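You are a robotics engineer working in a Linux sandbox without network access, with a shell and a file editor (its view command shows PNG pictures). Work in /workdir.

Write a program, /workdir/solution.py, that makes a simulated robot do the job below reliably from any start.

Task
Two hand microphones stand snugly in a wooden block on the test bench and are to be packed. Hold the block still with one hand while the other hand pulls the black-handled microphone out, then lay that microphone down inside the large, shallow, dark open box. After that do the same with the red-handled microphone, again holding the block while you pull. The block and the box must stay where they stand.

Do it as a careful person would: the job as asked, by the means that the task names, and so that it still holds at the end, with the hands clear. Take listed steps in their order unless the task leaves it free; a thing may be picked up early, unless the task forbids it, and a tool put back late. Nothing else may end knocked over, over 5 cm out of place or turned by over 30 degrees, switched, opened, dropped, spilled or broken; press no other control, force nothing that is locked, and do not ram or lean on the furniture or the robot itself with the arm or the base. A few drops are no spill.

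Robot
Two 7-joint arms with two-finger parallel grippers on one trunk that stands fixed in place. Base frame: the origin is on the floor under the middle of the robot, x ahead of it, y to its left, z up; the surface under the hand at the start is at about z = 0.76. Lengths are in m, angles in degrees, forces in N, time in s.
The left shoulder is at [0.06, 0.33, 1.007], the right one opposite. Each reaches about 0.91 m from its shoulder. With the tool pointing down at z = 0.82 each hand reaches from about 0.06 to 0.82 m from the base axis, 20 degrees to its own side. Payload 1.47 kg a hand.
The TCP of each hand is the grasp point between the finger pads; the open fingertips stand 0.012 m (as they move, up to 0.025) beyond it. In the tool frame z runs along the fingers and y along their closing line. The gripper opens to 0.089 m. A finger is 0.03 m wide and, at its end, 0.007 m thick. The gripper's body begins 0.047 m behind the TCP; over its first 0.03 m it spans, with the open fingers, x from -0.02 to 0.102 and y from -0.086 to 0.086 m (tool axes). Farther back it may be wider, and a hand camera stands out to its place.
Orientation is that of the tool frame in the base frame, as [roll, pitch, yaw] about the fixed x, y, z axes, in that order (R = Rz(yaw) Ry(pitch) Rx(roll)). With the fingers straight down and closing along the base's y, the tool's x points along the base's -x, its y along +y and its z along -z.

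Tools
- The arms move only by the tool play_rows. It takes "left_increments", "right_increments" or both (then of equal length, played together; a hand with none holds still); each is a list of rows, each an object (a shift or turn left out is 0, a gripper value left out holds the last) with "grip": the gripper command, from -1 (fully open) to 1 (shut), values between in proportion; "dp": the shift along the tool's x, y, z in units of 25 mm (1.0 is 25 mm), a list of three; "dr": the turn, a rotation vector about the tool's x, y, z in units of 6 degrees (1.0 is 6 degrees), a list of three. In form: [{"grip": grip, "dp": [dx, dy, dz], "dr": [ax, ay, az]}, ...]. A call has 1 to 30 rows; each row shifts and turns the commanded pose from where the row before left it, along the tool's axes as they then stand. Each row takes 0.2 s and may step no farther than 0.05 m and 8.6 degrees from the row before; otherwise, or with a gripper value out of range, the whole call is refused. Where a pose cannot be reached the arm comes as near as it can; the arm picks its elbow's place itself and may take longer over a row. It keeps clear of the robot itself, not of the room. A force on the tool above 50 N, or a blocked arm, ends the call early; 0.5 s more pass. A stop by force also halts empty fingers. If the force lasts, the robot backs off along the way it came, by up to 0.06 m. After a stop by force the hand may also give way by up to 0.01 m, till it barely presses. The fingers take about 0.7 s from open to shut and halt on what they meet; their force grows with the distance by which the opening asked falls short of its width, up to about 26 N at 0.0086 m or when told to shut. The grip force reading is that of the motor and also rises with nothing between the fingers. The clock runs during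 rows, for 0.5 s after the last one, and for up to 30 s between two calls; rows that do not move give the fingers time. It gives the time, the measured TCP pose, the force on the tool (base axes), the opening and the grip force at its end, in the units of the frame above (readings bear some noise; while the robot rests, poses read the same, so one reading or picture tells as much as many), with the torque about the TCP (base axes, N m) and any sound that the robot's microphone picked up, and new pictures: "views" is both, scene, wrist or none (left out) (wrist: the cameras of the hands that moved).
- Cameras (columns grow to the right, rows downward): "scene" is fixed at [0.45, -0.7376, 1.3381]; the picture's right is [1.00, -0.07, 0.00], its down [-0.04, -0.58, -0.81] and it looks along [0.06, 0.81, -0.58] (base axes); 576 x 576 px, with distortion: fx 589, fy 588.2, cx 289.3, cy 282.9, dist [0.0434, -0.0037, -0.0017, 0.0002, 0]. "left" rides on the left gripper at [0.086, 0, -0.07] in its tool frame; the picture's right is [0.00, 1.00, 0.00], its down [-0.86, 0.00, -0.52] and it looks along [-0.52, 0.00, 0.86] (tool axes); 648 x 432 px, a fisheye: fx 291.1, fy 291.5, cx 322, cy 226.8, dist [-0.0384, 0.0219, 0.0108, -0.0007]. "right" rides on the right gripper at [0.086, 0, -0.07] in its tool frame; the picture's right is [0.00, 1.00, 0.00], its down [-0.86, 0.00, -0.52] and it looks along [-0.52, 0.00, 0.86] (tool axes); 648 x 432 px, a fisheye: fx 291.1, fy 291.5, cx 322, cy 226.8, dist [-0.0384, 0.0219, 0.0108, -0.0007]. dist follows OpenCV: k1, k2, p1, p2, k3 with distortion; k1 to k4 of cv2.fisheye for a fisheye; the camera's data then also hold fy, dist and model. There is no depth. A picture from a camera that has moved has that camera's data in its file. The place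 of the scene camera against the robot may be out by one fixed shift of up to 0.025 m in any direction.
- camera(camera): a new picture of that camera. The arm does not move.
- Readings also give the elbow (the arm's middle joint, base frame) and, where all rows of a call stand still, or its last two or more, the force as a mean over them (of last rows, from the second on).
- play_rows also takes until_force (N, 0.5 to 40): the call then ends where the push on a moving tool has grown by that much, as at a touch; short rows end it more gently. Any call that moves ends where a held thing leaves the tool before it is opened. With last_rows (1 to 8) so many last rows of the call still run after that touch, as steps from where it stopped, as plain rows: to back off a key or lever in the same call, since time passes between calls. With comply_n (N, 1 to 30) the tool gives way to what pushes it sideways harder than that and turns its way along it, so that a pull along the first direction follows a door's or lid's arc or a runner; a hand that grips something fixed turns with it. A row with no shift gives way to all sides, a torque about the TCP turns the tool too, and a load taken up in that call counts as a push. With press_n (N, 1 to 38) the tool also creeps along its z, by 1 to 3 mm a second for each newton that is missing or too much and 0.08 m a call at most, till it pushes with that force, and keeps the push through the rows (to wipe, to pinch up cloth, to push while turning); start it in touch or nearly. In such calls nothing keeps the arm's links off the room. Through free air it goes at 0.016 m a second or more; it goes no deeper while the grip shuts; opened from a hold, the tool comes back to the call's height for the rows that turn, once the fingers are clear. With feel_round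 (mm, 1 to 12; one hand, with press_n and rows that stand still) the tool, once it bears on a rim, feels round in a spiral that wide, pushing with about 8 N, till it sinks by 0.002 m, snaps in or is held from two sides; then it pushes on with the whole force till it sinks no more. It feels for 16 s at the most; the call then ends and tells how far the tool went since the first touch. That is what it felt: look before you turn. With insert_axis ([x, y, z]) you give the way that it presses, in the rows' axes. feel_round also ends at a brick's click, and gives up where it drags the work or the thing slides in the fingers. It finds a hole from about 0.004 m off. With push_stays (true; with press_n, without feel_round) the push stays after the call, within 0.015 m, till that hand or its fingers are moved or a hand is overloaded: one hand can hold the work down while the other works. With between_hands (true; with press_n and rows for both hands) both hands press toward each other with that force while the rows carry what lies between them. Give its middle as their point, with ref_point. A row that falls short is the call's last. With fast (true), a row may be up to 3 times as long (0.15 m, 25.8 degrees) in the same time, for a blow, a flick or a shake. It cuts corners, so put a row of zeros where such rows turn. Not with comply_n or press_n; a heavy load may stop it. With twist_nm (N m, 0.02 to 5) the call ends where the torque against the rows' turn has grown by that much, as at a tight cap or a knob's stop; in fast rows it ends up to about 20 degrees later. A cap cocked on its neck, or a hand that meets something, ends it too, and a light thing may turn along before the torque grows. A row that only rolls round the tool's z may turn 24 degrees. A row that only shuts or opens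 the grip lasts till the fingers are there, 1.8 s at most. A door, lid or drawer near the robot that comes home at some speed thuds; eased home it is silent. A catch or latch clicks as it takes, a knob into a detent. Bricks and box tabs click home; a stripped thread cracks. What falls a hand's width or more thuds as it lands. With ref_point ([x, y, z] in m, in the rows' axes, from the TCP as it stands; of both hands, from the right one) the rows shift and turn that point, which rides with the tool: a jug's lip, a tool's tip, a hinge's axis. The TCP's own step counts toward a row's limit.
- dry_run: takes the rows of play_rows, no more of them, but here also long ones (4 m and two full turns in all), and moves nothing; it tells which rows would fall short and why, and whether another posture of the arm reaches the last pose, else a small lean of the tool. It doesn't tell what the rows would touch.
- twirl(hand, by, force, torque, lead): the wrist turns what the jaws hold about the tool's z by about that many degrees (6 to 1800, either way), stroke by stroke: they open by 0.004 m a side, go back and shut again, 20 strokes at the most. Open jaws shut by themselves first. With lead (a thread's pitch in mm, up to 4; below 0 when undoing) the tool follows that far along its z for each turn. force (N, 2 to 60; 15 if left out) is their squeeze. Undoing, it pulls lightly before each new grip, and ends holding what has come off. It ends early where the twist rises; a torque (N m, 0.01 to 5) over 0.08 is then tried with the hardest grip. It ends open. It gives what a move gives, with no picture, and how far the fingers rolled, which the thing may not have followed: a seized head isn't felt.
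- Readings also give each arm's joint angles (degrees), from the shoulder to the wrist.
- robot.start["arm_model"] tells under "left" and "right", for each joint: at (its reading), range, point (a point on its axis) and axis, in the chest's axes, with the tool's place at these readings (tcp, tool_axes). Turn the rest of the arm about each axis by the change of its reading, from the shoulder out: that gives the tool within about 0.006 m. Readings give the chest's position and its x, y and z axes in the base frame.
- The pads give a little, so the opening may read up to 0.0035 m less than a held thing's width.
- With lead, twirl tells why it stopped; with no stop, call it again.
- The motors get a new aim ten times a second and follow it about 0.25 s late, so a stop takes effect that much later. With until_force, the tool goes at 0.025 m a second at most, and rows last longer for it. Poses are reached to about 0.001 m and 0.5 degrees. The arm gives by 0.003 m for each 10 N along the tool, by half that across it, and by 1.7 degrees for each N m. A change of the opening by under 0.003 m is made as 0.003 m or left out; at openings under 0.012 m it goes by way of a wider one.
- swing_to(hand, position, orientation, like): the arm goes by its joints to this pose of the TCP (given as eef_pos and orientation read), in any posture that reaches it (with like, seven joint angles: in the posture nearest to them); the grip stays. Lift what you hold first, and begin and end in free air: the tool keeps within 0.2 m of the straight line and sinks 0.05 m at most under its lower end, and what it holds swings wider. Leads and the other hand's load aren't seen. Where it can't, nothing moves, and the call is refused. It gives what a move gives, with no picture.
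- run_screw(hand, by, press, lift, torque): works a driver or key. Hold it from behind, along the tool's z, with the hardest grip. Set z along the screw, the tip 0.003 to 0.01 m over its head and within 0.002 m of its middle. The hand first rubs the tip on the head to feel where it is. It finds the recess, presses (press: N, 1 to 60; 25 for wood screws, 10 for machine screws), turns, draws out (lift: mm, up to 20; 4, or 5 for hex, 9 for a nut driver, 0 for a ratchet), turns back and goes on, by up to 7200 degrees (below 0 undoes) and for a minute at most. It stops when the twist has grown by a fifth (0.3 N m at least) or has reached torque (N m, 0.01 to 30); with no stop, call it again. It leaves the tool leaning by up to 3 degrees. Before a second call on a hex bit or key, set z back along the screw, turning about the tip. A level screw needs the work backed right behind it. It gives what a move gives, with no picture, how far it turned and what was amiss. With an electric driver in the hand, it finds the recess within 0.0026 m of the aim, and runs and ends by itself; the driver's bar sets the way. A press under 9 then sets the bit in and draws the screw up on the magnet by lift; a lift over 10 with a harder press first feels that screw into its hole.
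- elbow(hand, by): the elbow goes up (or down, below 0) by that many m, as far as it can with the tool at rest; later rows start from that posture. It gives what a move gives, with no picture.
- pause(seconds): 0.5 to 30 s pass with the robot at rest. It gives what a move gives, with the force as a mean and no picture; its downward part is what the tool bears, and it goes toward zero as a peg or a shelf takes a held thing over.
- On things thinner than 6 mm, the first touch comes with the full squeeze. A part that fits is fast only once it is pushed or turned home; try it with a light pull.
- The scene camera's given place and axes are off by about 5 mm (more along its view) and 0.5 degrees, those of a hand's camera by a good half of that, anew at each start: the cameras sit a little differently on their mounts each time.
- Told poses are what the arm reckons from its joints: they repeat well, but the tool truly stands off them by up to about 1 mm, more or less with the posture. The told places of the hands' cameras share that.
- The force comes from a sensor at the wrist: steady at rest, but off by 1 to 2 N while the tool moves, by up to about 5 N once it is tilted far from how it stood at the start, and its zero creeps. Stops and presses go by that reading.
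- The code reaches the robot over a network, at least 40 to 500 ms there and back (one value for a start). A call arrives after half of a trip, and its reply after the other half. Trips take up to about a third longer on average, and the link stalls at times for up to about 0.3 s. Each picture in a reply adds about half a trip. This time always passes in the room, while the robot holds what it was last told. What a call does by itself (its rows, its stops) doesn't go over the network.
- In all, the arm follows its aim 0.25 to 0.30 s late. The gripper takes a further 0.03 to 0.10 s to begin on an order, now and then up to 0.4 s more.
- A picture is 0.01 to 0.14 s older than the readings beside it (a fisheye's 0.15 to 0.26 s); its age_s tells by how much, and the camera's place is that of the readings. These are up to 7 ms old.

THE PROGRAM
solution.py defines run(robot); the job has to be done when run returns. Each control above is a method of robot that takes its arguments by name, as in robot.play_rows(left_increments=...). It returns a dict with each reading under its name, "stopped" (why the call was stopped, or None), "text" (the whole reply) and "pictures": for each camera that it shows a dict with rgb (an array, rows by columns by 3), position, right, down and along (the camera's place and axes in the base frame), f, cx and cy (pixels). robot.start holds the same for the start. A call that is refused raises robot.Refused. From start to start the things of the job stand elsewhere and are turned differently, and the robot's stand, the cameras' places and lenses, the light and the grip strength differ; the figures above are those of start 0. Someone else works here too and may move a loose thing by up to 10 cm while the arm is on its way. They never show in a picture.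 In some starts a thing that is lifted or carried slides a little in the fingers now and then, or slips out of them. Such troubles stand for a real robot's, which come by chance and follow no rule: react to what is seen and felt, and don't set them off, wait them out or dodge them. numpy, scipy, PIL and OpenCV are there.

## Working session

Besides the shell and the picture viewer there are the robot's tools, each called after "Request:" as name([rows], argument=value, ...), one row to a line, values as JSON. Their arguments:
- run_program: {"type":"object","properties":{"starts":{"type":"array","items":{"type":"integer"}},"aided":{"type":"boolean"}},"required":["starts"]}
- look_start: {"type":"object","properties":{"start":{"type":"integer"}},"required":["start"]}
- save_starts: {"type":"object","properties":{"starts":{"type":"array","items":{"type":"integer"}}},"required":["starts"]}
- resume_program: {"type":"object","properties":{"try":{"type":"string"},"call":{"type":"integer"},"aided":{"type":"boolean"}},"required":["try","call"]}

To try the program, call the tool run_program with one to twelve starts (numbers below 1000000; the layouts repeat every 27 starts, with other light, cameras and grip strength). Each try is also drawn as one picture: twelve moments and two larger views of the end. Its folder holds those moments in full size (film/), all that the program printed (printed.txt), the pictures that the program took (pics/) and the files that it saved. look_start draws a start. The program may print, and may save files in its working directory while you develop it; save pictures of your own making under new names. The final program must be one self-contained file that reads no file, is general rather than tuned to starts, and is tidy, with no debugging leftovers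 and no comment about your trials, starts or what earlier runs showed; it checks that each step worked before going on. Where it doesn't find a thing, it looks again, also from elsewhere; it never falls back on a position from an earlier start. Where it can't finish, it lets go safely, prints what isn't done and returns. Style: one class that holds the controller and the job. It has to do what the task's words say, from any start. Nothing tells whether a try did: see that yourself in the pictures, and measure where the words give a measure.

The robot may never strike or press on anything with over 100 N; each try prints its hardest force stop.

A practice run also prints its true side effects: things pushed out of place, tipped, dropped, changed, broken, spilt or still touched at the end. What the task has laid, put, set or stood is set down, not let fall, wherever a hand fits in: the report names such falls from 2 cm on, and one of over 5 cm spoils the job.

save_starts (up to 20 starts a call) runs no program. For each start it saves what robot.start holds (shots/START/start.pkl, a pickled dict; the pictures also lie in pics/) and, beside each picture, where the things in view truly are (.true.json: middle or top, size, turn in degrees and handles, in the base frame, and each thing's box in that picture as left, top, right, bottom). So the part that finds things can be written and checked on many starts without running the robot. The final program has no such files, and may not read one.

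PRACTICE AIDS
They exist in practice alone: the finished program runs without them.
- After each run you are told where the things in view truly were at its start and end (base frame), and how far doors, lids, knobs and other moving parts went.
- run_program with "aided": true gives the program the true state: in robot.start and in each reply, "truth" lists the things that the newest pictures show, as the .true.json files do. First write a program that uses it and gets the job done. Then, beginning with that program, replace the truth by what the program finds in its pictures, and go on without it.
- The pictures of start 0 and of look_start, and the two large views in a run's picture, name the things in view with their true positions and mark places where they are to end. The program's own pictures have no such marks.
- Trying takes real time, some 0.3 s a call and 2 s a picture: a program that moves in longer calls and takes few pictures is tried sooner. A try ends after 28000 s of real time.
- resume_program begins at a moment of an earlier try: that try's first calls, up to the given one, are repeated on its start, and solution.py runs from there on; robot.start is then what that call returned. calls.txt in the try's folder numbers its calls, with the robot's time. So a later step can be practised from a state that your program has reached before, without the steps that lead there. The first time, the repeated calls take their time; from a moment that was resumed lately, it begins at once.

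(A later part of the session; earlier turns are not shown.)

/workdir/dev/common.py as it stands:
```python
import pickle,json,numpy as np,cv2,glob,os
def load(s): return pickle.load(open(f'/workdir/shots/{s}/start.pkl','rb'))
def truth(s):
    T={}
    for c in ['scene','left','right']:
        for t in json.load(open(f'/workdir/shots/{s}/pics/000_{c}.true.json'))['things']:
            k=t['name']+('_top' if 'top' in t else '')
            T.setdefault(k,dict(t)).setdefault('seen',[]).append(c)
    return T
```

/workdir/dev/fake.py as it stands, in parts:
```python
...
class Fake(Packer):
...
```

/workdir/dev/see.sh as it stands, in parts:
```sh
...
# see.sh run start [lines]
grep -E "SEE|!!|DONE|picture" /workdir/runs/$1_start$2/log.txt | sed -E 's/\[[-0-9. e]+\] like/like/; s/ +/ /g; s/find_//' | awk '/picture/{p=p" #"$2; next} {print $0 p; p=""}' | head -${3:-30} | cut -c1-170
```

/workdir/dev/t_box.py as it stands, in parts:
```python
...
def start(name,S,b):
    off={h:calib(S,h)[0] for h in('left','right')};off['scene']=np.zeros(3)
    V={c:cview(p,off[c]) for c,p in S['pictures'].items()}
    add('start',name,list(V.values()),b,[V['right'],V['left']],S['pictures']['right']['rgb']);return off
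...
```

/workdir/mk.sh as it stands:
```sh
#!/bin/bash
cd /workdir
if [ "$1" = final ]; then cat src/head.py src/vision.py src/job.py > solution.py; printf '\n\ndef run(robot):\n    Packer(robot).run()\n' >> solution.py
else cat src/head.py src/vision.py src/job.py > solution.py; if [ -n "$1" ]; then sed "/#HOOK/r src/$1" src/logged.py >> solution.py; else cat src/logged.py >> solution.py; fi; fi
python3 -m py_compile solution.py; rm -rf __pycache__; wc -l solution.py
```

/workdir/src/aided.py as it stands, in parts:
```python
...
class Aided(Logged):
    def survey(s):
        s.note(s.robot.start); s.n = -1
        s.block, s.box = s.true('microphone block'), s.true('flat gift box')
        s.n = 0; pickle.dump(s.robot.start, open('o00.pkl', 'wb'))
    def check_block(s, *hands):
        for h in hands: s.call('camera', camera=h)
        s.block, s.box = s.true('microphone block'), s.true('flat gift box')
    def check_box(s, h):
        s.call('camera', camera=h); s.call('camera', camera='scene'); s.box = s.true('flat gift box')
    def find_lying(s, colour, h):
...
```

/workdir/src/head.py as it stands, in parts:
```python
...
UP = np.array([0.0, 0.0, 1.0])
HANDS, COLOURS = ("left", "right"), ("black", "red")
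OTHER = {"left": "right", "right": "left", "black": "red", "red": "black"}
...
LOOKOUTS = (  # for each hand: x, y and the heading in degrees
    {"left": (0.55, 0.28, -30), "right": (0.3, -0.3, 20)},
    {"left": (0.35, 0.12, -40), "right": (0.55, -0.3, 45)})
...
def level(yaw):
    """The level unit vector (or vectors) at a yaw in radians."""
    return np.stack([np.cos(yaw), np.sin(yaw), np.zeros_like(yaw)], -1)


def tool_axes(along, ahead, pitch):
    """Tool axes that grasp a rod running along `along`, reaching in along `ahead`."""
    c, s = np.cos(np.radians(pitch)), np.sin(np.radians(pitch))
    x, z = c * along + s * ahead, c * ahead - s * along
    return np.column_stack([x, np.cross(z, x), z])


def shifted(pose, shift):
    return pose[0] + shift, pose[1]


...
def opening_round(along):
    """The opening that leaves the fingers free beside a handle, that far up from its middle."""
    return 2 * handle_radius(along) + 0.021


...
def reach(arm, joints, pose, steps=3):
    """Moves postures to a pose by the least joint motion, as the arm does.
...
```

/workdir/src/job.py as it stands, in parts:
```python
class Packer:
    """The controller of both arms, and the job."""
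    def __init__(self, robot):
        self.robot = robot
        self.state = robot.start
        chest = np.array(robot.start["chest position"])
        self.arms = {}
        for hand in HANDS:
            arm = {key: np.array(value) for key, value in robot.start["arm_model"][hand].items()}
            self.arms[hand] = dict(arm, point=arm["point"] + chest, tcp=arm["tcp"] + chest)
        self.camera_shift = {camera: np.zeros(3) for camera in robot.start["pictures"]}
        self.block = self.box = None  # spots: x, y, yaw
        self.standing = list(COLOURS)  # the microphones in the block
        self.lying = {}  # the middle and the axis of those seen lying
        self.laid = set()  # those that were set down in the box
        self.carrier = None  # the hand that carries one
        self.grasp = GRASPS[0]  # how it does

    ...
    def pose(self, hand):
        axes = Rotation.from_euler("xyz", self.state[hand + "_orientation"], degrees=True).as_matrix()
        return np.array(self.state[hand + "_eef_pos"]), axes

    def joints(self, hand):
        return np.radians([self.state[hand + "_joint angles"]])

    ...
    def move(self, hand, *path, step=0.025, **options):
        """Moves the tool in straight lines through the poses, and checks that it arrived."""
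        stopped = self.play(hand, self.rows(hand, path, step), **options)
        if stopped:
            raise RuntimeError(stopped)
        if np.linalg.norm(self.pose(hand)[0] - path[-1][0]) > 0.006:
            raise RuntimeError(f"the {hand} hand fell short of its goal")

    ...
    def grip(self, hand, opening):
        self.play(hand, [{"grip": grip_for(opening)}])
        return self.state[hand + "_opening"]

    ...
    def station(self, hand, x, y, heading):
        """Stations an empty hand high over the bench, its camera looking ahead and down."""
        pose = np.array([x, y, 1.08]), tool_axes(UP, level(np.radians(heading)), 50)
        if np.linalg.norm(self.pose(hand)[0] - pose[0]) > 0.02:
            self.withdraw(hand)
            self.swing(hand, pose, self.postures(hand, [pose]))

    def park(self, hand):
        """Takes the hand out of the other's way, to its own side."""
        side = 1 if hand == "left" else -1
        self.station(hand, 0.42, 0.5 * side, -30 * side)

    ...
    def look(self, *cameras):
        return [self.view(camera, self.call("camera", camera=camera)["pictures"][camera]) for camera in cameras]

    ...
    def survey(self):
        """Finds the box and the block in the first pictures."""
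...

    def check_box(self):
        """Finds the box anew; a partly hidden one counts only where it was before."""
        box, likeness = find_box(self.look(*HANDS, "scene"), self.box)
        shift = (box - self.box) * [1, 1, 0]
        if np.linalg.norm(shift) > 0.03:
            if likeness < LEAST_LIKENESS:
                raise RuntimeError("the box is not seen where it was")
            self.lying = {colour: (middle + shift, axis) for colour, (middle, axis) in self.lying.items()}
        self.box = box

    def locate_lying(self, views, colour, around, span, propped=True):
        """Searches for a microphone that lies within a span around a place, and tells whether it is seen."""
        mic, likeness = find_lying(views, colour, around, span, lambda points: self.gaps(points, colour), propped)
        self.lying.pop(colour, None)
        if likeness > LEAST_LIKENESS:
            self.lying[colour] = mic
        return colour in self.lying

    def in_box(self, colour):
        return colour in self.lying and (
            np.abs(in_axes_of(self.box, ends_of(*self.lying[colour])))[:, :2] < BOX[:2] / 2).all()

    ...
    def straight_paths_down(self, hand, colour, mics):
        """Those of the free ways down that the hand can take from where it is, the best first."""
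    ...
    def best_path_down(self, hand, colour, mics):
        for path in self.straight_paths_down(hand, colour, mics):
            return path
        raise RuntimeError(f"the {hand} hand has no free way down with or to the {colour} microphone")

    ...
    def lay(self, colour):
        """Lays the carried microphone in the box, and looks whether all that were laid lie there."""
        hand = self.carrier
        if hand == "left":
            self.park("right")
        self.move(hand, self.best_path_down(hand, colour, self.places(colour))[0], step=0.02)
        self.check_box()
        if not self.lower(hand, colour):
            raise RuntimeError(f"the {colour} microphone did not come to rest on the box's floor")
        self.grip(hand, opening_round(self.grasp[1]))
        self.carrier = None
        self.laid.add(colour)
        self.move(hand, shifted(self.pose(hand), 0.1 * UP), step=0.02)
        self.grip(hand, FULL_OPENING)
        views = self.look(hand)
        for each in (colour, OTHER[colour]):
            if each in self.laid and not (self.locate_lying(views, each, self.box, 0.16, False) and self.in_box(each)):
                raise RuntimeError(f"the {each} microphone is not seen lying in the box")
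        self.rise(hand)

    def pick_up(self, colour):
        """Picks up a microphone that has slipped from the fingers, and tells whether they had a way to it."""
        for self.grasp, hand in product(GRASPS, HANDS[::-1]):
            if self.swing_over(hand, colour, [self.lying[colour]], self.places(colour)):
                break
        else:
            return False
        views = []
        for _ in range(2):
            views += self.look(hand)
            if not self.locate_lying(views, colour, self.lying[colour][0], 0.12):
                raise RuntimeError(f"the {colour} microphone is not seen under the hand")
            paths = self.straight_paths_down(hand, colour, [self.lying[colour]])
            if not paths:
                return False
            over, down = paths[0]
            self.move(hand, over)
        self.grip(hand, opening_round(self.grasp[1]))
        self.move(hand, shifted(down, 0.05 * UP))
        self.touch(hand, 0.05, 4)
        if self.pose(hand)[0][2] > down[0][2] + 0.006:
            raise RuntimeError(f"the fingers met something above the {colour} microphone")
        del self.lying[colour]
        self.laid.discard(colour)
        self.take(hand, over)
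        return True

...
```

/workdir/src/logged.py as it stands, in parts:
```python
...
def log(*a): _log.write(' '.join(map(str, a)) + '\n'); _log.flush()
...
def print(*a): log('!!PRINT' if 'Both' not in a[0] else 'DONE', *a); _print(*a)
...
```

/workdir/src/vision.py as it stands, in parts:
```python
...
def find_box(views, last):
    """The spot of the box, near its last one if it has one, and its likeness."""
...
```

View /workdir/view/sheet.png

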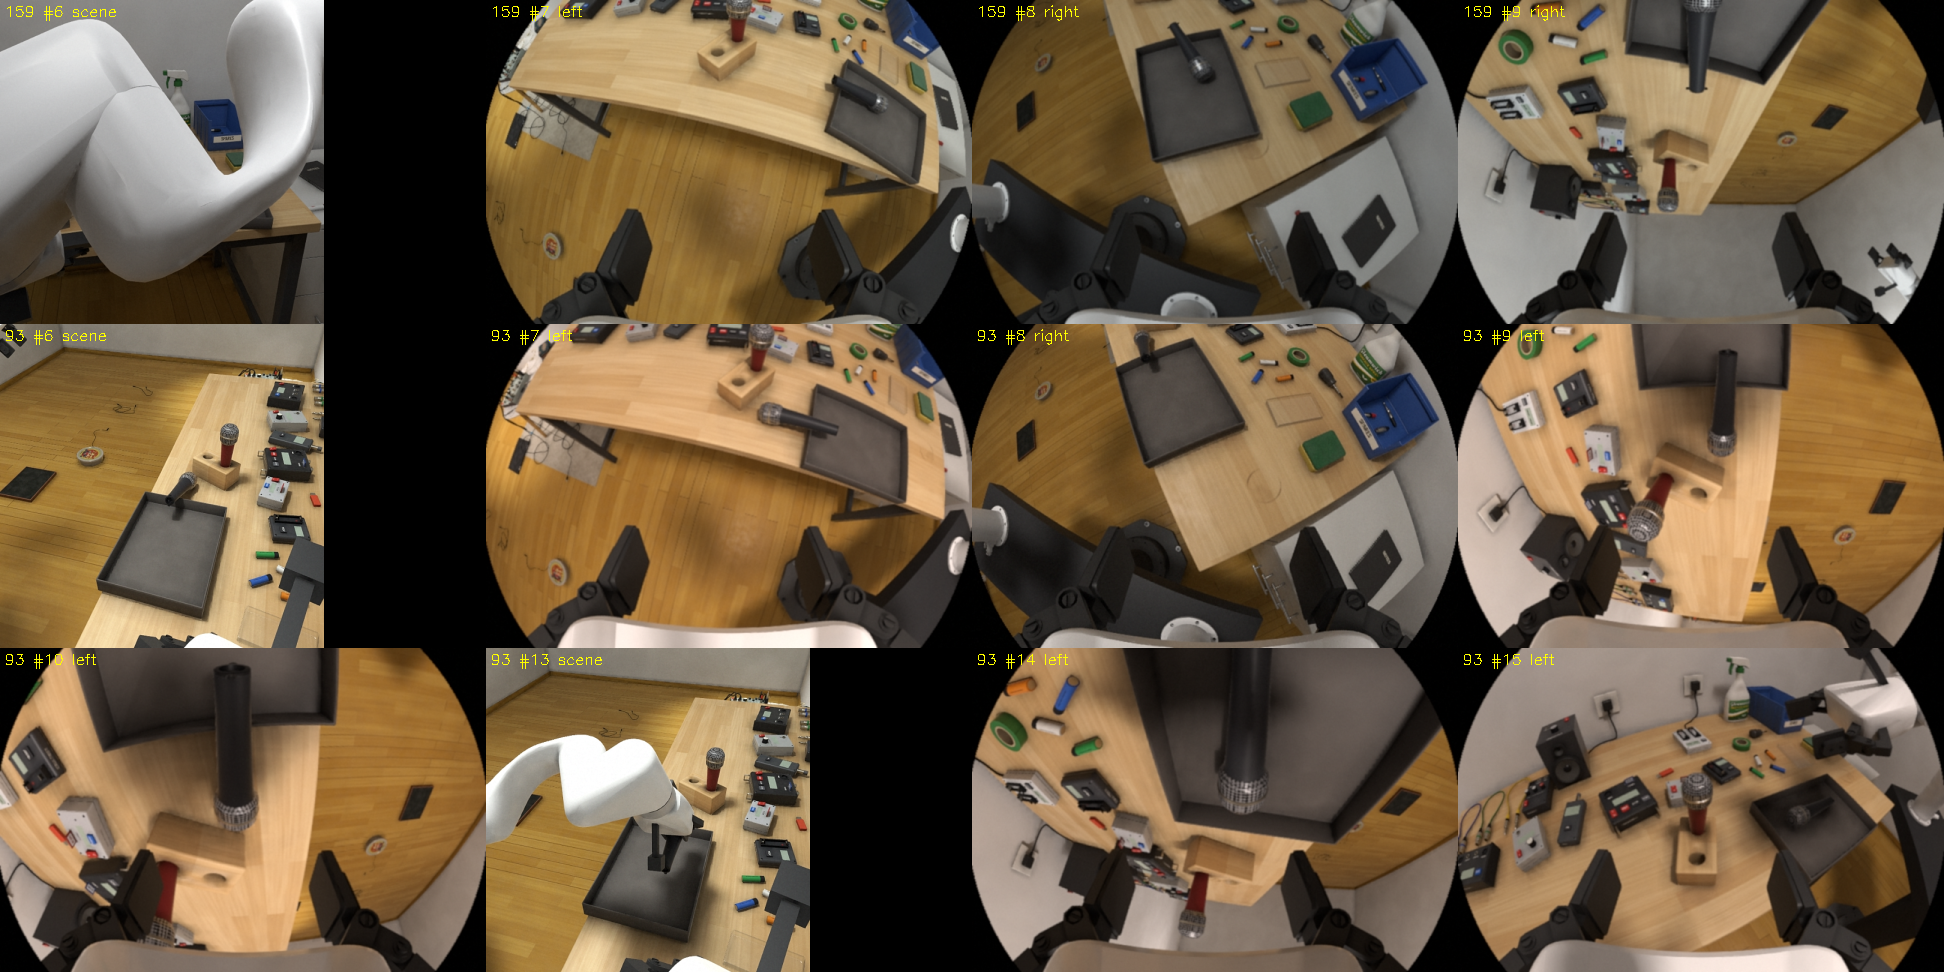

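```bash
cd /workdir && python3 - <<'EOF'
p='src/job.py';s=open(p).read()
def sub(a,b):
    global s
    assert s.count(a)==1,(s.count(a),a)
    s=s.replace(a,b)
sub("tool_axes(UP, level(np.radians(heading)), 50)","tool_axes(UP, level(np.radians(heading)), 32)")
sub('''        self.carrier = None  # the hand that carries one
''','''        self.overview = []  # the views in which all was last looked for
        self.carrier = None  # the hand that carries one
''')
sub('''        for hand in HANDS:
            self.park(hand)
        views = self.look("scene")
        for lookout in LOOKOUTS:
            for hand in HANDS:
                self.station(hand, *lookout[hand])
            views += self.look(*HANDS)
''','''        for hand in HANDS:
            self.park(hand)
        self.overview = views = self.look("scene")
        for lookout in LOOKOUTS:
            for hand in HANDS:
                self.station(hand, *lookout[hand])
            views += self.look(*HANDS)
''')
sub('''        views = []
        for _ in range(2):
            views += self.look(hand)
            if not self.locate_lying(views, colour, self.lying[colour][0], 0.12):
                raise RuntimeError(f"the {colour} microphone is not seen under the hand")
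            paths = self.straight_paths_down(hand, colour, [self.lying[colour]])
            if not paths:
                return False
            over, down = paths[0]
            self.move(hand, over)
        self.grip(hand, opening_round(self.grasp[1]))
        self.move(hand, shifted(down, 0.05 * UP))
''','''        views = self.look(hand)
        self.move(hand, self.best_path_down(hand, colour, [self.lying[colour]])[0])
        if not self.locate_lying(self.overview + views + self.look(hand), colour, self.lying[colour][0], 0.1):
            raise RuntimeError(f"the {colour} microphone is not seen under the hand")
        paths = self.straight_paths_down(hand, colour, [self.lying[colour]])
        if not paths:
            return False
        over, down = paths[0]
        self.grip(hand, opening_round(self.grasp[1]))
        self.move(hand, over, shifted(down, 0.05 * UP))
''')
sub('''    def check_box(self):
        """Finds the box anew; a partly hidden one counts only where it was before."""
        box, likeness = find_box(self.look(*HANDS, "scene"), self.box)
''','''    def check_box(self, views):
        """Finds the box anew; a partly hidden one counts only where it was before."""
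        box, likeness = find_box(views, self.box)
''')
s=s.replace("self.check_box()",'self.check_box(self.look(*HANDS, "scene"))')
sub('''        views = self.look(hand)
        for each in (colour, OTHER[colour]):
            if each in self.laid and not (self.locate_lying(views, each, self.box, 0.16, False) and self.in_box(each)):
''','''        views = self.look(hand, OTHER[hand], "scene")
        self.check_box(views)
        for each in (colour, OTHER[colour]):
            if each in self.laid and not (self.locate_lying(views[:1], each, self.box, 0.16, False) and self.in_box(each)):
''')
open(p,'w').write(s)
open('src/hook_shift.py','w').write('''    def survey(s):
        rng = np.random.default_rng(int(1e4 * abs(s.robot.start['left_eef_pos'][2]) + 1e5 * abs(s.robot.start['right_eef_pos'][0])))
        kind = rng.integers(3); a = rng.uniform(0, 6.28); d = np.r_[rng.uniform(.06, .1) * level(a)[:2], rng.uniform(-.3, .3)]
        log('!!HOOK', kind, d)
        if kind == 0: raise RuntimeError('blinded on purpose')
        Packer.survey(s)
        if kind == 1: s.block = s.block + d
        else: s.box = s.box + d
''')
EOF
python3 - <<'EOF'
import sys;sys.path.insert(0,'/workdir/dev')
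from fake import *
for st in (0,5,24):
    f=Fake(st)
    for h in HANDS:f.park(h)
    for lo in LOOKOUTS:
        for h in HANDS:
            f.station(h,*lo[h]);print(st,h,'%.3f'%reach(f.arms[h],f.joints(h),f.pose(h))[1][0],end=' | ')
        for h in HANDS:f.park(h)
    print()
EOF
./mk.sh hook_shift.py
```

```text
0 left 0.046 | 0 right 0.027 | 0 left 0.037 | 0 right 0.092 | 
5 left 0.063 | 5 right 0.027 | 5 left 0.031 | 5 right 0.092 | 
24 left 0.044 | 24 right 0.027 | 24 left 0.045 | 24 right 0.092 | 
1099 solution.py
```

Request:
run_program(starts=[200,201,202,203,204,205,213,214], aided=true)

```text
start 200: the program ran to its end; ended at 105 s after 68 calls; force stops 0; side effects: none; picture: runs/014_start200/film.png
truly, at the start (base frame, m): microphone block middle [0.82, 0.071, 0.79], turned -75.0 degrees; black hand microphone middle [0.812, 0.1, 0.857], turned -75.0 degrees; flat gift box top [0.523, -0.181, 0.763], turned 43.0 degrees; red hand microphone middle [0.828, 0.042, 0.857], turned -75.0 degrees; flat gift box middle [0.523, -0.181, 0.778], turned 43.0 degrees; blue AA cell middle [0.687, -0.274, 0.767], turned -100.0 degrees; clear adapter pack middle [0.629, -0.382, 0.768], turned -144.0 degrees; green AA cell middle [0.746, -0.23, 0.767], turned -121.0 degrees; sponge middle [0.548, -0.463, 0.776]
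truly, at the end (base frame, m): microphone block middle [0.821, 0.07, 0.79], turned -75.0 degrees; black hand microphone middle [0.549, -0.213, 0.783], turned -47.0 degrees; flat gift box top [0.523, -0.181, 0.763], turned 43.0 degrees; red hand microphone middle [0.495, -0.153, 0.783], turned -49.0 degrees; flat gift box middle [0.523, -0.181, 0.778], turned 43.0 degrees; blue AA cell middle [0.687, -0.274, 0.767], turned -100.0 degrees; record button middle [1.001, 0.03, 0.805], slid to -0.0 (shut 0.0, open 0.002); recorder power switch middle [1.018, 0.052, 0.806], turned to -12.0 degrees (shut -12.0, open 12.0); stop button middle [0.985, 0.009, 0.805], slid to -0.0 (shut 0.0, open 0.002); erase button middle [0.969, -0.012, 0.805], slid to -0.0 (shut 0.0, open 0.002); copy button middle [0.886, -0.067, 0.799], slid to -0.0 (shut 0.0, open 0.002); green AA cell middle [0.746, -0.23, 0.767], turned -121.0 degrees; backup drive power switch middle [0.922, -0.062, 0.8], turned to -12.0 degrees (shut -12.0, open 12.0); clear adapter pack middle [0.629, -0.382, 0.768], turned -144.0 degrees; white AA cell middle [0.75, -0.29, 0.767], turned -157.0 degrees; orange AA cell middle [0.714, -0.339, 0.767], turned -140.0 degrees
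truly, parts that move: recorder power switch turns from -12 (shut) to 12 (open) degrees: -12 at the start, -12 to -12 on the way, -12 at the end; record button slides from 0 (shut) to 2 (open) mm: -0 at the start, -0 to -0 on the way, -0 at the end; stop button slides from 0 (shut) to 2 (open) mm: -0 at the start, -0 to -0 on the way, -0 at the end; erase button slides from 0 (shut) to 2 (open) mm: -0 at the start, -0 to -0 on the way, -0 at the end; copy button slides from 0 (shut) to 2 (open) mm: -0 at the start, -0 to -0 on the way, -0 at the end; backup drive power switch turns from -12 (shut) to 12 (open) degrees: -12 at the start, -12 to -12 on the way, -12 at the end; cell tester cradle spring contact slides from 0 (shut) to 5 (open) mm: -0 at the start, -0 to -0 on the way, -0 at the end; cell test button slides from 0 (shut) to 2 (open) mm: -0 at the start, -0 to -0 on the way, -0 at the end
Both microphones lie in the box.

start 201: the program ran to its end; ended at 33 s after 17 calls; force stops 0; side effects: none; picture: runs/014_start201/film.png
truly, at the start (base frame, m): microphone block middle [0.82, 0.071, 0.79], turned -75.0 degrees; black hand microphone middle [0.812, 0.1, 0.857], turned -75.0 degrees; flat gift box top [0.564, -0.105, 0.763], turned 44.0 degrees; red hand microphone middle [0.828, 0.042, 0.857], turned -75.0 degrees; flat gift box middle [0.564, -0.105, 0.778], turned 44.0 degrees; blue AA cell middle [0.687, -0.274, 0.767], turned -100.0 degrees; clear adapter pack middle [0.629, -0.382, 0.768], turned -144.0 degrees; sponge middle [0.548, -0.463, 0.776]; green AA cell middle [0.746, -0.23, 0.767], turned -121.0 degrees; orange AA cell middle [0.714, -0.339, 0.767], turned -140.0 degrees; white AA cell middle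 [0.75, -0.29, 0.767], turned -157.0 degrees
truly, at the end (base frame, m): microphone block middle [0.82, 0.071, 0.79], turned -75.0 degrees; black hand microphone middle [0.812, 0.1, 0.857], turned -75.0 degrees; flat gift box top [0.564, -0.105, 0.763], turned 44.0 degrees; red hand microphone middle [0.828, 0.042, 0.857], turned -75.0 degrees; sponge middle [0.548, -0.463, 0.776]; clear adapter pack middle [0.629, -0.382, 0.768], turned -144.0 degrees; spare XLR plug middle [0.695, -0.638, 0.773], turned 39.0 degrees; parts bin middle [0.721, -0.636, 0.822], turned -135.0 degrees; spare red jack plug middle [0.714, -0.579, 0.771], turned 28.0 degrees
truly, parts that move: recorder power switch turns from -12 (shut) to 12 (open) degrees: -12 at the start, -12 to -12 on the way, -12 at the end; record button slides from 0 (shut) to 2 (open) mm: -0 at the start, -0 to -0 on the way, -0 at the end; stop button slides from 0 (shut) to 2 (open) mm: -0 at the start, -0 to -0 on the way, -0 at the end; erase button slides from 0 (shut) to 2 (open) mm: -0 at the start, -0 to -0 on the way, -0 at the end; copy button slides from 0 (shut) to 2 (open) mm: -0 at the start, -0 to -0 on the way, -0 at the end; backup drive power switch turns from -12 (shut) to 12 (open) degrees: -12 at the start, -12 to -12 on the way, -12 at the end; cell test button slides from 0 (shut) to 2 (open) mm: -0 at the start, -0 to -0 on the way, -0 at the end
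Trouble: the block is not where it was.
Trouble: the right arm finds no way to its next place.
Trouble: the right arm finds no way to its next place.
Trouble: the right arm finds no way to its next place.
Not done: the black microphone is not packed.
Not done: the red microphone is not packed.

start 202: the program ran to its end; ended at 151 s after 83 calls; force stops 0; side effects: none; picture: runs/014_start202/film.png
truly, at the start (base frame, m): microphone block middle [0.82, 0.141, 0.79], turned -75.0 degrees; black hand microphone middle [0.812, 0.17, 0.857], turned -75.0 degrees; flat gift box top [0.586, -0.045, 0.763], turned 51.0 degrees; red hand microphone middle [0.828, 0.112, 0.857], turned -75.0 degrees; flat gift box middle [0.586, -0.045, 0.778], turned 51.0 degrees; blue AA cell middle [0.687, -0.204, 0.767], turned -100.0 degrees; clear adapter pack middle [0.629, -0.311, 0.768], turned -144.0 degrees; sponge middle [0.548, -0.392, 0.776]; orange AA cell middle [0.714, -0.269, 0.767], turned -140.0 degrees; green AA cell middle [0.746, -0.159, 0.767], turned -121.0 degrees; white AA cell middle [0.75, -0.219, 0.767], turned -157.0 degrees; cell test button middle [0.818, -0.13, 0.785], slid to -0.0 (shut 0.0, open 0.002)
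truly, at the end (base frame, m): microphone block middle [0.822, 0.141, 0.79], turned -76.0 degrees; black hand microphone middle [0.609, -0.065, 0.783], turned 165.0 degrees; flat gift box top [0.586, -0.045, 0.763], turned 51.0 degrees; red hand microphone middle [0.547, -0.021, 0.783], turned -39.0 degrees; flat gift box middle [0.586, -0.045, 0.778], turned 51.0 degrees; blue AA cell middle [0.687, -0.204, 0.767], turned -100.0 degrees; green AA cell middle [0.746, -0.159, 0.767], turned -121.0 degrees; stop button middle [0.985, 0.08, 0.805], slid to -0.0 (shut 0.0, open 0.002); copy button middle [0.886, 0.003, 0.799], slid to -0.0 (shut 0.0, open 0.002); record button middle [1.001, 0.101, 0.805], slid to -0.0 (shut 0.0, open 0.002); erase button middle [0.969, 0.059, 0.805], slid to -0.0 (shut 0.0, open 0.002); recorder power switch middle [1.018, 0.123, 0.806], turned to -12.0 degrees (shut -12.0, open 12.0); white AA cell middle [0.75, -0.219, 0.767], turned -157.0 degrees; backup drive power switch middle [0.922, 0.009, 0.8], turned to -12.0 degrees (shut -12.0, open 12.0); cell test button middle [0.818, -0.13, 0.785], slid to -0.0 (shut 0.0, open 0.002); cell tester cradle spring contact middle [0.833, -0.097, 0.79], slid to -0.0 (shut 0.0, open 0.005)
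truly, parts that move: cell test button slides from 0 (shut) to 2 (open) mm: -0 at the start, -0 to -0 on the way, -0 at the end; recorder power switch turns from -12 (shut) to 12 (open) degrees: -12 at the start, -12 to -12 on the way, -12 at the end; record button slides from 0 (shut) to 2 (open) mm: -0 at the start, -0 to -0 on the way, -0 at the end; stop button slides from 0 (shut) to 2 (open) mm: -0 at the start, -0 to -0 on the way, -0 at the end; copy button slides from 0 (shut) to 2 (open) mm: -0 at the start, -0 to -0 on the way, -0 at the end; backup drive power switch turns from -12 (shut) to 12 (open) degrees: -12 at the start, -12 to -12 on the way, -12 at the end; cell tester cradle spring contact slides from 0 (shut) to 5 (open) mm: -0 at the start, -0 to -0 on the way, -0 at the end; erase button slides from 0 (shut) to 2 (open) mm: -0 at the start, -0 to -0 on the way, -0 at the end
Trouble: blinded on purpose.
Both microphones lie in the box.

start 203: the program ran to its end; ended at 153 s after 84 calls; force stops 0; side effects: none; picture: runs/014_start203/film.png
truly, at the start (base frame, m): microphone block middle [0.785, 0.036, 0.79], turned -75.0 degrees; black hand microphone middle [0.777, 0.064, 0.857], turned -75.0 degrees; flat gift box top [0.482, -0.182, 0.763], turned 38.0 degrees; red hand microphone middle [0.793, 0.007, 0.857], turned -75.0 degrees; flat gift box middle [0.482, -0.182, 0.778], turned 38.0 degrees; blue AA cell middle [0.652, -0.31, 0.767], turned -100.0 degrees; clear adapter pack middle [0.594, -0.417, 0.768], turned -144.0 degrees; sponge middle [0.513, -0.498, 0.776]; green AA cell middle [0.711, -0.265, 0.767], turned -121.0 degrees; orange AA cell middle [0.679, -0.375, 0.767], turned -140.0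 degrees; white AA cell middle [0.714, -0.325, 0.767], turned -157.0 degrees; cell test button middle [0.782, -0.236, 0.785], slid to -0.0 (shut 0.0, open 0.002)
truly, at the end (base frame, m): microphone block middle [0.785, 0.033, 0.79], turned -74.0 degrees; black hand microphone middle [0.504, -0.215, 0.783], turned 128.0 degrees; flat gift box top [0.482, -0.182, 0.763], turned 38.0 degrees; red hand microphone middle [0.453, -0.152, 0.783], turned 129.0 degrees; flat gift box middle [0.482, -0.182, 0.778], turned 38.0 degrees; record button middle [0.965, -0.005, 0.805], slid to -0.0 (shut 0.0, open 0.002); recorder power switch middle [0.982, 0.017, 0.806], turned to -12.0 degrees (shut -12.0, open 12.0); stop button middle [0.95, -0.026, 0.805], slid to -0.0 (shut 0.0, open 0.002); erase button middle [0.934, -0.047, 0.805], slid to -0.0 (shut 0.0, open 0.002); copy button middle [0.851, -0.103, 0.799], slid to -0.0 (shut 0.0, open 0.002); blue AA cell middle [0.652, -0.31, 0.767], turned -100.0 degrees; backup drive power switch middle [0.887, -0.097, 0.8], turned to -12.0 degrees (shut -12.0, open 12.0); green AA cell middle [0.711, -0.265, 0.767], turned -121.0 degrees; card backup drive middle [0.863, -0.12, 0.778], turned -146.0 degrees; field recorder middle [0.984, -0.037, 0.781], turned -127.0 degrees; red memory card middle [0.873, -0.135, 0.795], turned -146.0 degrees
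truly, parts that move: cell test button slides from 0 (shut) to 2 (open) mm: -0 at the start, -0 to -0 on the way, -0 at the end; recorder power switch turns from -12 (shut) to 12 (open) degrees: -12 at the start, -12 to -12 on the way, -12 at the end; record button slides from 0 (shut) to 2 (open) mm: -0 at the start, -0 to -0 on the way, -0 at the end; stop button slides from 0 (shut) to 2 (open) mm: -0 at the start, -0 to -0 on the way, -0 at the end; erase button slides from 0 (shut) to 2 (open) mm: -0 at the start, -0 to -0 on the way, -0 at the end; copy button slides from 0 (shut) to 2 (open) mm: -0 at the start, -0 to -0 on the way, -0 at the end; backup drive power switch turns from -12 (shut) to 12 (open) degrees: -12 at the start, -12 to -12 on the way, -12 at the end; level meter power button slides from 0 (shut) to 2 (open) mm: -0 at the start, -0 to -0 on the way, -0 at the end
Trouble: the block is not where it was.
Both microphones lie in the box.

start 204: the program ran to its end; ended at 111 s after 68 calls; force stops 0; side effects: none; picture: runs/014_start204/film.png
truly, at the start (base frame, m): microphone block middle [0.82, 0.071, 0.79], turned -75.0 degrees; black hand microphone middle [0.812, 0.1, 0.857], turned -75.0 degrees; flat gift box top [0.586, -0.085, 0.763], turned -119.0 degrees; red hand microphone middle [0.828, 0.042, 0.857], turned -75.0 degrees; flat gift box middle [0.586, -0.085, 0.778], turned -119.0 degrees; blue AA cell middle [0.687, -0.274, 0.767], turned -100.0 degrees; green AA cell middle [0.746, -0.23, 0.767], turned -121.0 degrees; clear adapter pack middle [0.629, -0.382, 0.768], turned -144.0 degrees; orange AA cell middle [0.714, -0.339, 0.767], turned -140.0 degrees
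truly, at the end (base frame, m): microphone block middle [0.821, 0.068, 0.79], turned -74.0 degrees; black hand microphone middle [0.622, -0.106, 0.783], turned 151.0 degrees; flat gift box top [0.586, -0.085, 0.763], turned -119.0 degrees; red hand microphone middle [0.552, -0.066, 0.783], turned 151.0 degrees; flat gift box middle [0.586, -0.085, 0.778], turned -119.0 degrees; record button middle [1.001, 0.03, 0.805], slid to -0.0 (shut 0.0, open 0.002); recorder power switch middle [1.018, 0.052, 0.806], turned to -12.0 degrees (shut -12.0, open 12.0); stop button middle [0.985, 0.009, 0.805], slid to -0.0 (shut 0.0, open 0.002); blue AA cell middle [0.687, -0.274, 0.767], turned -100.0 degrees; erase button middle [0.969, -0.011, 0.805], slid to -0.0 (shut 0.0, open 0.002); green AA cell middle [0.746, -0.23, 0.767], turned -121.0 degrees; copy button middle [0.886, -0.067, 0.799], slid to -0.0 (shut 0.0, open 0.002); backup drive power switch middle [0.922, -0.061, 0.8], turned to -12.0 degrees (shut -12.0, open 12.0); cell tester cradle spring contact middle [0.833, -0.167, 0.79], slid to -0.0 (shut 0.0, open 0.005); cell test button middle [0.818, -0.201, 0.785], slid to -0.0 (shut 0.0, open 0.002); card backup drive middle [0.898, -0.085, 0.778], turned -146.0 degrees
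truly, parts that move: recorder power switch turns from -12 (shut) to 12 (open) degrees: -12 at the start, -12 to -12 on the way, -12 at the end; record button slides from 0 (shut) to 2 (open) mm: -0 at the start, -0 to -0 on the way, -0 at the end; stop button slides from 0 (shut) to 2 (open) mm: -0 at the start, -0 to -0 on the way, -0 at the end; erase button slides from 0 (shut) to 2 (open) mm: -0 at the start, -0 to -0 on the way, -0 at the end; copy button slides from 0 (shut) to 2 (open) mm: -0 at the start, -0 to -0 on the way, -0 at the end; backup drive power switch turns from -12 (shut) to 12 (open) degrees: -12 at the start, -12 to -12 on the way, -12 at the end; cell tester cradle spring contact slides from 0 (shut) to 5 (open) mm: -0 at the start, -0 to -0 on the way, -0 at the end; cell test button slides from 0 (shut) to 2 (open) mm: -0 at the start, -0 to -0 on the way, -0 at the end
Both microphones lie in the box.

start 205: the program ran to its end; ended at 130 s after 78 calls; force stops 0; side effects: none; picture: runs/014_start205/film.png
truly, at the start (base frame, m): microphone block middle [0.82, 0.071, 0.79], turned -75.0 degrees; black hand microphone middle [0.812, 0.1, 0.857], turned -75.0 degrees; flat gift box top [0.499, -0.16, 0.763], turned -129.0 degrees; red hand microphone middle [0.828, 0.042, 0.857], turned -75.0 degrees; flat gift box middle [0.499, -0.16, 0.778], turned -129.0 degrees
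truly, at the end (base frame, m): microphone block middle [0.822, 0.07, 0.79], turned -74.0 degrees; black hand microphone middle [0.523, -0.196, 0.783], turned -37.0 degrees; flat gift box top [0.499, -0.16, 0.763], turned -129.0 degrees; red hand microphone middle [0.459, -0.146, 0.783], turned -38.0 degrees; flat gift box middle [0.499, -0.16, 0.778], turned -129.0 degrees; record button middle [1.001, 0.03, 0.805], slid to -0.0 (shut 0.0, open 0.002); recorder power switch middle [1.018, 0.052, 0.806], turned to -12.0 degrees (shut -12.0, open 12.0); stop button middle [0.985, 0.009, 0.805], slid to -0.0 (shut 0.0, open 0.002); erase button middle [0.969, -0.012, 0.805], slid to -0.0 (shut 0.0, open 0.002); copy button middle [0.886, -0.067, 0.799], slid to -0.0 (shut 0.0, open 0.002); blue AA cell middle [0.687, -0.274, 0.767], turned -100.0 degrees; backup drive power switch middle [0.922, -0.062, 0.8], turned to -12.0 degrees (shut -12.0, open 12.0); card backup drive middle [0.898, -0.085, 0.778], turned -146.0 degrees; green AA cell middle [0.746, -0.23, 0.767], turned -121.0 degrees; field recorder middle [1.02, -0.002, 0.781], turned -127.0 degrees; clear adapter pack middle [0.629, -0.382, 0.768], turned -144.0 degrees
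truly, parts that move: recorder power switch turns from -12 (shut) to 12 (open) degrees: -12 at the start, -12 to -12 on the way, -12 at the end; record button slides from 0 (shut) to 2 (open) mm: -0 at the start, -0 to -0 on the way, -0 at the end; copy button slides from 0 (shut) to 2 (open) mm: -0 at the start, -0 to -0 on the way, -0 at the end; backup drive power switch turns from -12 (shut) to 12 (open) degrees: -12 at the start, -12 to -12 on the way, -12 at the end; cell tester cradle spring contact slides from 0 (shut) to 5 (open) mm: -0 at the start, -0 to -0 on the way, -0 at the end; cell test button slides from 0 (shut) to 2 (open) mm: -0 at the start, -0 to -0 on the way, -0 at the end; erase button slides from 0 (shut) to 2 (open) mm: -0 at the start, -0 to -0 on the way, -0 at the end; stop button slides from 0 (shut) to 2 (open) mm: -0 at the start, -0 to -0 on the way, -0 at the end
Trouble: blinded on purpose.
Both microphones lie in the box.

start 213: the program ran to its end; ended at 156 s after 88 calls; force stops 0; side effects: none; picture: runs/014_start213/film.png
truly, at the start (base frame, m): microphone block middle [0.856, 0.106, 0.79], turned -75.0 degrees; black hand microphone middle [0.848, 0.135, 0.857], turned -75.0 degrees; flat gift box top [0.538, -0.16, 0.763], turned -145.0 degrees; red hand microphone middle [0.863, 0.077, 0.857], turned -75.0 degrees; flat gift box middle [0.538, -0.16, 0.778], turned -145.0 degrees; blue AA cell middle [0.723, -0.239, 0.767], turned -100.0 degrees; clear adapter pack middle [0.665, -0.346, 0.768], turned -144.0 degrees; sponge middle [0.583, -0.428, 0.776]; green AA cell middle [0.781, -0.194, 0.767], turned -121.0 degrees; orange AA cell middle [0.75, -0.304, 0.767], turned -140.0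 degrees
truly, at the end (base frame, m): microphone block middle [0.856, 0.107, 0.79], turned -75.0 degrees; black hand microphone middle [0.555, -0.189, 0.783], turned 152.0 degrees; flat gift box top [0.538, -0.16, 0.763], turned -145.0 degrees; red hand microphone middle [0.526, -0.124, 0.783], turned -30.0 degrees; flat gift box middle [0.538, -0.16, 0.778], turned -145.0 degrees; sponge middle [0.583, -0.428, 0.776]; blue AA cell middle [0.723, -0.239, 0.767], turned -100.0 degrees; green AA cell middle [0.781, -0.194, 0.767], turned -121.0 degrees; clear adapter pack middle [0.665, -0.346, 0.768], turned -144.0 degrees; white AA cell middle [0.785, -0.254, 0.767], turned -157.0 degrees; orange AA cell middle [0.75, -0.304, 0.767], turned -140.0 degrees; cell test button middle [0.853, -0.165, 0.785], slid to -0.0 (shut 0.0, open 0.002); cell tester cradle spring contact middle [0.868, -0.132, 0.79], slid to -0.0 (shut 0.0, open 0.005); spare XLR plug middle [0.73, -0.602, 0.773], turned 39.0 degrees
truly, parts that move: copy button slides from 0 (shut) to 2 (open) mm: -0 at the start, -0 to -0 on the way, -0 at the end; erase button slides from 0 (shut) to 2 (open) mm: -0 at the start, -0 to -0 on the way, -0 at the end; stop button slides from 0 (shut) to 2 (open) mm: -0 at the start, -0 to -0 on the way, -0 at the end; record button slides from 0 (shut) to 2 (open) mm: -0 at the start, -0 to -0 on the way, -0 at the end; backup drive power switch turns from -12 (shut) to 12 (open) degrees: -12 at the start, -12 to -12 on the way, -12 at the end; recorder power switch turns from -12 (shut) to 12 (open) degrees: -12 at the start, -12 to -12 on the way, -12 at the end; cell tester cradle spring contact slides from 0 (shut) to 5 (open) mm: -0 at the start, -0 to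 -0 on the way, -0 at the end; cell test button slides from 0 (shut) to 2 (open) mm: -0 at the start, -0 to -0 on the way, -0 at the end
Trouble: the block is not where it was.
Both microphones lie in the box.

start 214: the program ran to its end; ended at 63 s after 30 calls; force stops 0; side effects: none; picture: runs/014_start214/film.png
truly, at the start (base frame, m): microphone block middle [0.856, 0.106, 0.79], turned -75.0 degrees; black hand microphone middle [0.848, 0.135, 0.857], turned -75.0 degrees; flat gift box top [0.421, -0.254, 0.763], turned -41.0 degrees; red hand microphone middle [0.863, 0.077, 0.857], turned -75.0 degrees; flat gift box middle [0.421, -0.254, 0.778], turned -41.0 degrees; blue AA cell middle [0.723, -0.239, 0.767], turned -100.0 degrees; clear adapter pack middle [0.665, -0.346, 0.768], turned -144.0 degrees; sponge middle [0.583, -0.428, 0.776]; green AA cell middle [0.781, -0.194, 0.767], turned -121.0 degrees; orange AA cell middle [0.75, -0.304, 0.767], turned -140.0 degrees; white AA cell middle [0.785, -0.254, 0.767], turned -157.0 degrees
truly, at the end (base frame, m): microphone block middle [0.856, 0.106, 0.79], turned -75.0 degrees; black hand microphone middle [0.848, 0.135, 0.857], turned -75.0 degrees; flat gift box top [0.421, -0.254, 0.763], turned -41.0 degrees; red hand microphone middle [0.863, 0.077, 0.857], turned -75.0 degrees; sponge middle [0.583, -0.428, 0.776]; flat gift box middle [0.421, -0.254, 0.778], turned -41.0 degrees; clear adapter pack middle [0.665, -0.346, 0.768], turned -144.0 degrees; spare XLR plug middle [0.73, -0.602, 0.773], turned 39.0 degrees
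truly, parts that move: copy button slides from 0 (shut) to 2 (open) mm: -0 at the start, -0 to -0 on the way, -0 at the end; record button slides from 0 (shut) to 2 (open) mm: -0 at the start, -0 to -0 on the way, -0 at the end; stop button slides from 0 (shut) to 2 (open) mm: -0 at the start, -0 to -0 on the way, -0 at the end; recorder power switch turns from -12 (shut) to 12 (open) degrees: -12 at the start, -12 to -12 on the way, -12 at the end; erase button slides from 0 (shut) to 2 (open) mm: -0 at the start, -0 to -0 on the way, -0 at the end; cell tester cradle spring contact slides from 0 (shut) to 5 (open) mm: -0 at the start, -0 to -0 on the way, -0 at the end; backup drive power switch turns from -12 (shut) to 12 (open) degrees: -12 at the start, -12 to -12 on the way, -12 at the end; cell test button slides from 0 (shut) to 2 (open) mm: -0 at the start, -0 to -0 on the way, -0 at the end
Trouble: the block is not where it was.
Trouble: the block is out of the hands' reach.
Trouble: the block is out of the hands' reach.
Trouble: the block is out of the hands' reach.
Not done: the black microphone is not packed.
Not done: the red microphone is not packed.
```

```bash
cd /workdir && for s in 201 214; do echo == $s; grep -vE "^    #|picture" runs/014_start$s/log.txt | sed -E 's/play_rows //; s/ F=.* w=[0-9.]+//; s/ +/ /g' | cut -c1-190 | head -22; done; grep -hE "SEE find_(box|block)" runs/014_start20[235]/log.txt | sed -E 's/\[[-0-9. e]+\] like/like/; s/ +/ /g' | head -40 | cut -c1-90 | paste - - 
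```

```text
== 201
!!HOOK 1 [ 0.039 0.0577 -0.0577]
 SEE find_box 3 [ 0.5672 -0.105 0.7449] like 1.00 err 3.2 mm -1.3 deg cpu 0.7 
 SEE find_block ('black', 'red') 1 [0.822 0.0723 4.9946] like 0.72 err 2.3 mm 1.2 deg cpu 0.3 [0.81]
t=5.1 swing_to pull/get_ready/swing left p=[0.7607, 0.2602, 1.0398] q=[14.2, 24.9, -23.7, 94.7, 89.2, 53.3, -106.6] 
t=9.2 swing_to pull/get_ready/swing right p=[0.7391, 0.0091, 1.0404] q=[79.8, 56.9, -76.3, 92.3, 126.7, 36.6, 8.1] 
 SEE find_block ['black', 'red'] 2 [0.8194 0.0704 4.98 ] like 0.80 err 0.8 mm 0.3 deg cpu 0.7 [0.88]
!!PRINT Trouble: the block is not where it was.
!!RECOVER
t=12.6 pause _run_code/recover/recover right p=[0.7391, 0.0089, 1.0401] q=[79.8, 56.9, -76.2, 92.3, 126.7, 36.6, 8.0] 
t=14.8 swing_to recover/recover/look_around/park/station/swing left p=[0.4198, 0.5003, 1.0801] q=[-19.7, -32.4, -26.6, 142.4, 49.9, 59.2, -98.4] 
t=18.3 swing_to recover/recover/look_around/park/station/swing right p=[0.4195, -0.4997, 1.0799] q=[76.8, 36.7, -143.3, 138.9, 75.8, 96.4, -114.3] 
t=20.5 swing_to recover/recover/look_around/station/swing left p=[0.5502, 0.2795, 1.0799] q=[-2.4, -23.9, 3.9, 141.2, 73.8, 26.1, -87.2] 
!!PRINT Trouble: the right arm finds no way to its next place.
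!!RECOVER
t=22.4 pause _run_code/recover/recover right p=[0.4199, -0.4999, 1.0799] q=[76.7, 36.7, -143.2, 138.8, 75.7, 96.3, -114.2] 
t=24.2 swing_to recover/recover/look_around/park/station/swing left p=[0.4197, 0.5001, 1.0802] q=[-19.5, -32.5, -26.8, 142.4, 49.9, 59.2, -98.6] 
t=26.5 swing_to recover/recover/look_around/station/swing left p=[0.5498, 0.2798, 1.0801] q=[-2.0, -24.0, 3.5, 141.3, 74.0, 25.9, -87.3] 
!!PRINT Trouble: the right arm finds no way to its next place.
!!RECOVER
t=28.3 pause _run_code/recover/recover right p=[0.4201, -0.5002, 1.08] q=[76.7, 36.7, -143.2, 138.8, 75.8, 96.4, -114.2] 
t=30.2 swing_to recover/recover/look_around/park/station/swing left p=[0.4197, 0.5003, 1.0802] q=[-19.1, -32.4, -27.3, 142.3, 49.8, 59.4, -98.4] 
t=32.6 swing_to recover/recover/look_around/station/swing left p=[0.5499, 0.2799, 1.0797] q=[-1.5, -23.9, 2.9, 141.2, 73.7, 26.0, -87.1] 
== 214
!!HOOK 1 [-0.0697 0.0392 0.1014]
 SEE find_box 3 [ 0.4445 -0.2479 2.4119] like 1.00 err 24.3 mm -0.8 deg cpu 0.7 
 SEE find_block ('black', 'red') 1 [0.8536 0.0902 4.9486] like 0.66 err 16.0 mm -1.5 deg cpu 0.3 [0.78]
t=4.8 swing_to pull/get_ready/swing left p=[0.728, 0.2875, 1.0397] q=[125.6, -48.5, -118.9, 84.6, 33.9, 56.0, -97.9] 
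t=9.7 swing_to pull/get_ready/swing right p=[0.6435, 0.1134, 1.0399] q=[85.4, 38.0, -57.7, 105.1, -7.8, -9.1, 42.1] 
 SEE find_block ['black', 'red'] 2 [0.8541 0.1067 4.9841] like 0.94 err 2.0 mm 0.6 deg cpu 0.8 [0.81]
!!PRINT Trouble: the block is not where it was.
!!RECOVER
t=13.2 pause _run_code/recover/recover right p=[0.6438, 0.1124, 1.0399] q=[85.4, 38.0, -57.7, 105.2, -7.8, -9.1, 42.0] 
t=16.1 swing_to recover/recover/look_around/park/station/swing left p=[0.4197, 0.4999, 1.0801] q=[80.2, 35.2, -145.4, 138.8, 74.5, 94.2, -113.8] 
t=19.6 swing_to recover/recover/look_around/park/station/swing right p=[0.4198, -0.5004, 1.0799] q=[17.3, 10.6, -82.8, 121.6, -110.6, -82.3, 56.5] 
t=21.9 swing_to recover/recover/look_around/station/swing left p=[0.55, 0.2799, 1.0804] q=[97.8, 60.8, -125.2, 140.8, 103.6, 80.5, -88.4] 
t=24.4 swing_to recover/recover/look_around/station/swing right p=[0.2996, -0.3003, 1.0799] q=[-30.5, -59.5, -12.4, 157.6, -133.8, -56.2, 101.9] 
t=27.3 swing_to recover/recover/look_around/park/station/swing left p=[0.4195, 0.5002, 1.0801] q=[76.6, 36.5, -143.2, 138.7, 75.8, 96.5, -114.4] 
t=29.6 swing_to recover/recover/look_around/park/station/swing right p=[0.42, -0.5001, 1.0798] q=[-33.9, 2.3, -26.9, 120.2, -117.3, -74.5, 61.4] 
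 SEE find_box 3 [ 0.4166 -0.2564 2.4183] like 0.76 err 5.0 mm -0.4 deg cpu 0.9 
 SEE find_block ('black', 'red') 3 [0.8578 0.1046 4.966 ] like 0.86 err 2.3 mm -0.5 deg cpu 1.6 [0.76]
!!PRINT Trouble: the block is out of the hands' reach.
!!RECOVER
t=35.9 pause _run_code/recover/recover right p=[0.4199, -0.5001, 1.0798] q=[-33.9, 2.3, -26.8, 120.3, -117.3, -74.4, 61.4] 
t=38.2 swing_to recover/recover/look_around/station/swing left p=[0.5498, 0.2798, 1.0794] q=[95.9, 63.3, -124.9, 141.2, 105.1, 83.2, -87.7] 
t=40.5 swing_to recover/recover/look_around/station/swing right p=[0.3002, -0.2999, 1.0794] q=[-46.6, -57.8, -6.3, 159.8, -125.3, -65.9, 90.7] 
 SEE find_box 3 like 0.97 err 2.4 mm -0.7 deg cpu 0.8 	 SEE find_block ('black', 'red') 3 like 0.70 err 4.0 mm -2.7 deg cpu 1.0 [0.73]
 SEE find_block ['black', 'red'] 2 like 0.88 err 4.5 mm -3.2 deg cpu 0.8 [0.88]	 SEE find_block ['black', 'red'] 2 like 0.84 err 2.3 mm 0.2 deg cpu 0.8 [0.83]
 SEE find_block ['black', 'red'] 1 like 0.83 err 7.9 mm 1.1 deg cpu 0.4 [0.55]	 SEE find_box 3 like 0.85 err 2.0 mm -1.3 deg cpu 0.6 
 SEE find_box 3 like 0.82 err 4.5 mm -0.4 deg cpu 0.6 	 SEE find_block ['red'] 2 like 0.92 err 1.6 mm 0.1 deg cpu 0.4 
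 SEE find_block ['red'] 2 like 0.94 err 2.0 mm -1.8 deg cpu 0.4 	 SEE find_block ['red'] 1 like 0.84 err 1.5 mm -0.1 deg cpu 0.2 
 SEE find_box 3 like 0.75 err 6.2 mm -0.7 deg cpu 0.6 	 SEE find_box 3 like 0.75 err 5.6 mm -0.8 deg cpu 0.6 
 SEE find_box 3 like 0.99 err 1.1 mm 0.6 deg cpu 0.8 	 SEE find_block ('black', 'red') 1 like 0.89 err 5.5 mm -0.4 deg cpu 0.3 [0.91]
 SEE find_block ['black', 'red'] 2 like 0.88 err 1.1 mm 1.2 deg cpu 0.6 [0.75]	 SEE find_box 3 like 1.00 err 3.5 mm 0.5 deg cpu 0.7 
 SEE find_block ('black', 'red') 3 like 0.82 err 1.3 mm -0.3 deg cpu 1.4 [0.83]	 SEE find_block ['black', 'red'] 2 like 0.86 err 2.4 mm 1.0 deg cpu 0.7 [0.81]
 SEE find_block ['black', 'red'] 2 like 0.89 err 2.6 mm 2.0 deg cpu 0.7 [0.81]	 SEE find_block ['black', 'red'] 1 like 0.89 err 0.7 mm 0.4 deg cpu 0.4 [0.96]
 SEE find_box 3 like 0.85 err 5.0 mm 0.2 deg cpu 0.6 	 SEE find_box 3 like 0.93 err 5.1 mm 0.3 deg cpu 0.6 
 SEE find_block ['red'] 2 like 0.89 err 1.3 mm -0.5 deg cpu 0.4 	 SEE find_block ['red'] 2 like 0.90 err 1.2 mm -1.2 deg cpu 0.5 
 SEE find_block ['red'] 1 like 0.89 err 1.6 mm -1.2 deg cpu 0.2 	 SEE find_box 3 like 0.93 err 5.2 mm 0.5 deg cpu 0.5 
 SEE find_box 3 like 0.93 err 5.5 mm 0.4 deg cpu 0.6 	 SEE find_box 3 like 0.99 err 1.9 mm 0.4 deg cpu 0.7 
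 SEE find_block ('black', 'red') 3 like 0.84 err 1.9 mm -1.2 deg cpu 0.8 [0.8]	 SEE find_block ['black', 'red'] 2 like 0.85 err 2.3 mm 3.0 deg cpu 0.6 [0.89]
 SEE find_block ['black', 'red'] 2 like 0.90 err 1.2 mm 2.2 deg cpu 0.7 [0.9]	 SEE find_block ['black', 'red'] 1 like 0.90 err 3.6 mm 1.0 deg cpu 0.3 [1.]
 SEE find_box 3 like 0.91 err 11.8 mm 0.7 deg cpu 0.6 	 SEE find_box 3 like 0.65 err 5.5 mm -0.3 deg cpu 0.6 
 SEE find_block ['red'] 2 like 0.90 err 2.3 mm -0.1 deg cpu 0.4 	 SEE find_block ['red'] 2 like 0.94 err 1.6 mm -1.2 deg cpu 0.4 
 SEE find_block ['red'] 1 like 0.89 err 2.9 mm -0.8 deg cpu 0.2 	 SEE find_box 3 like 0.82 err 12.2 mm 0.4 deg cpu 0.5 
 SEE find_box 3 like 0.90 err 12.1 mm 0.3 deg cpu 0.6 	
```

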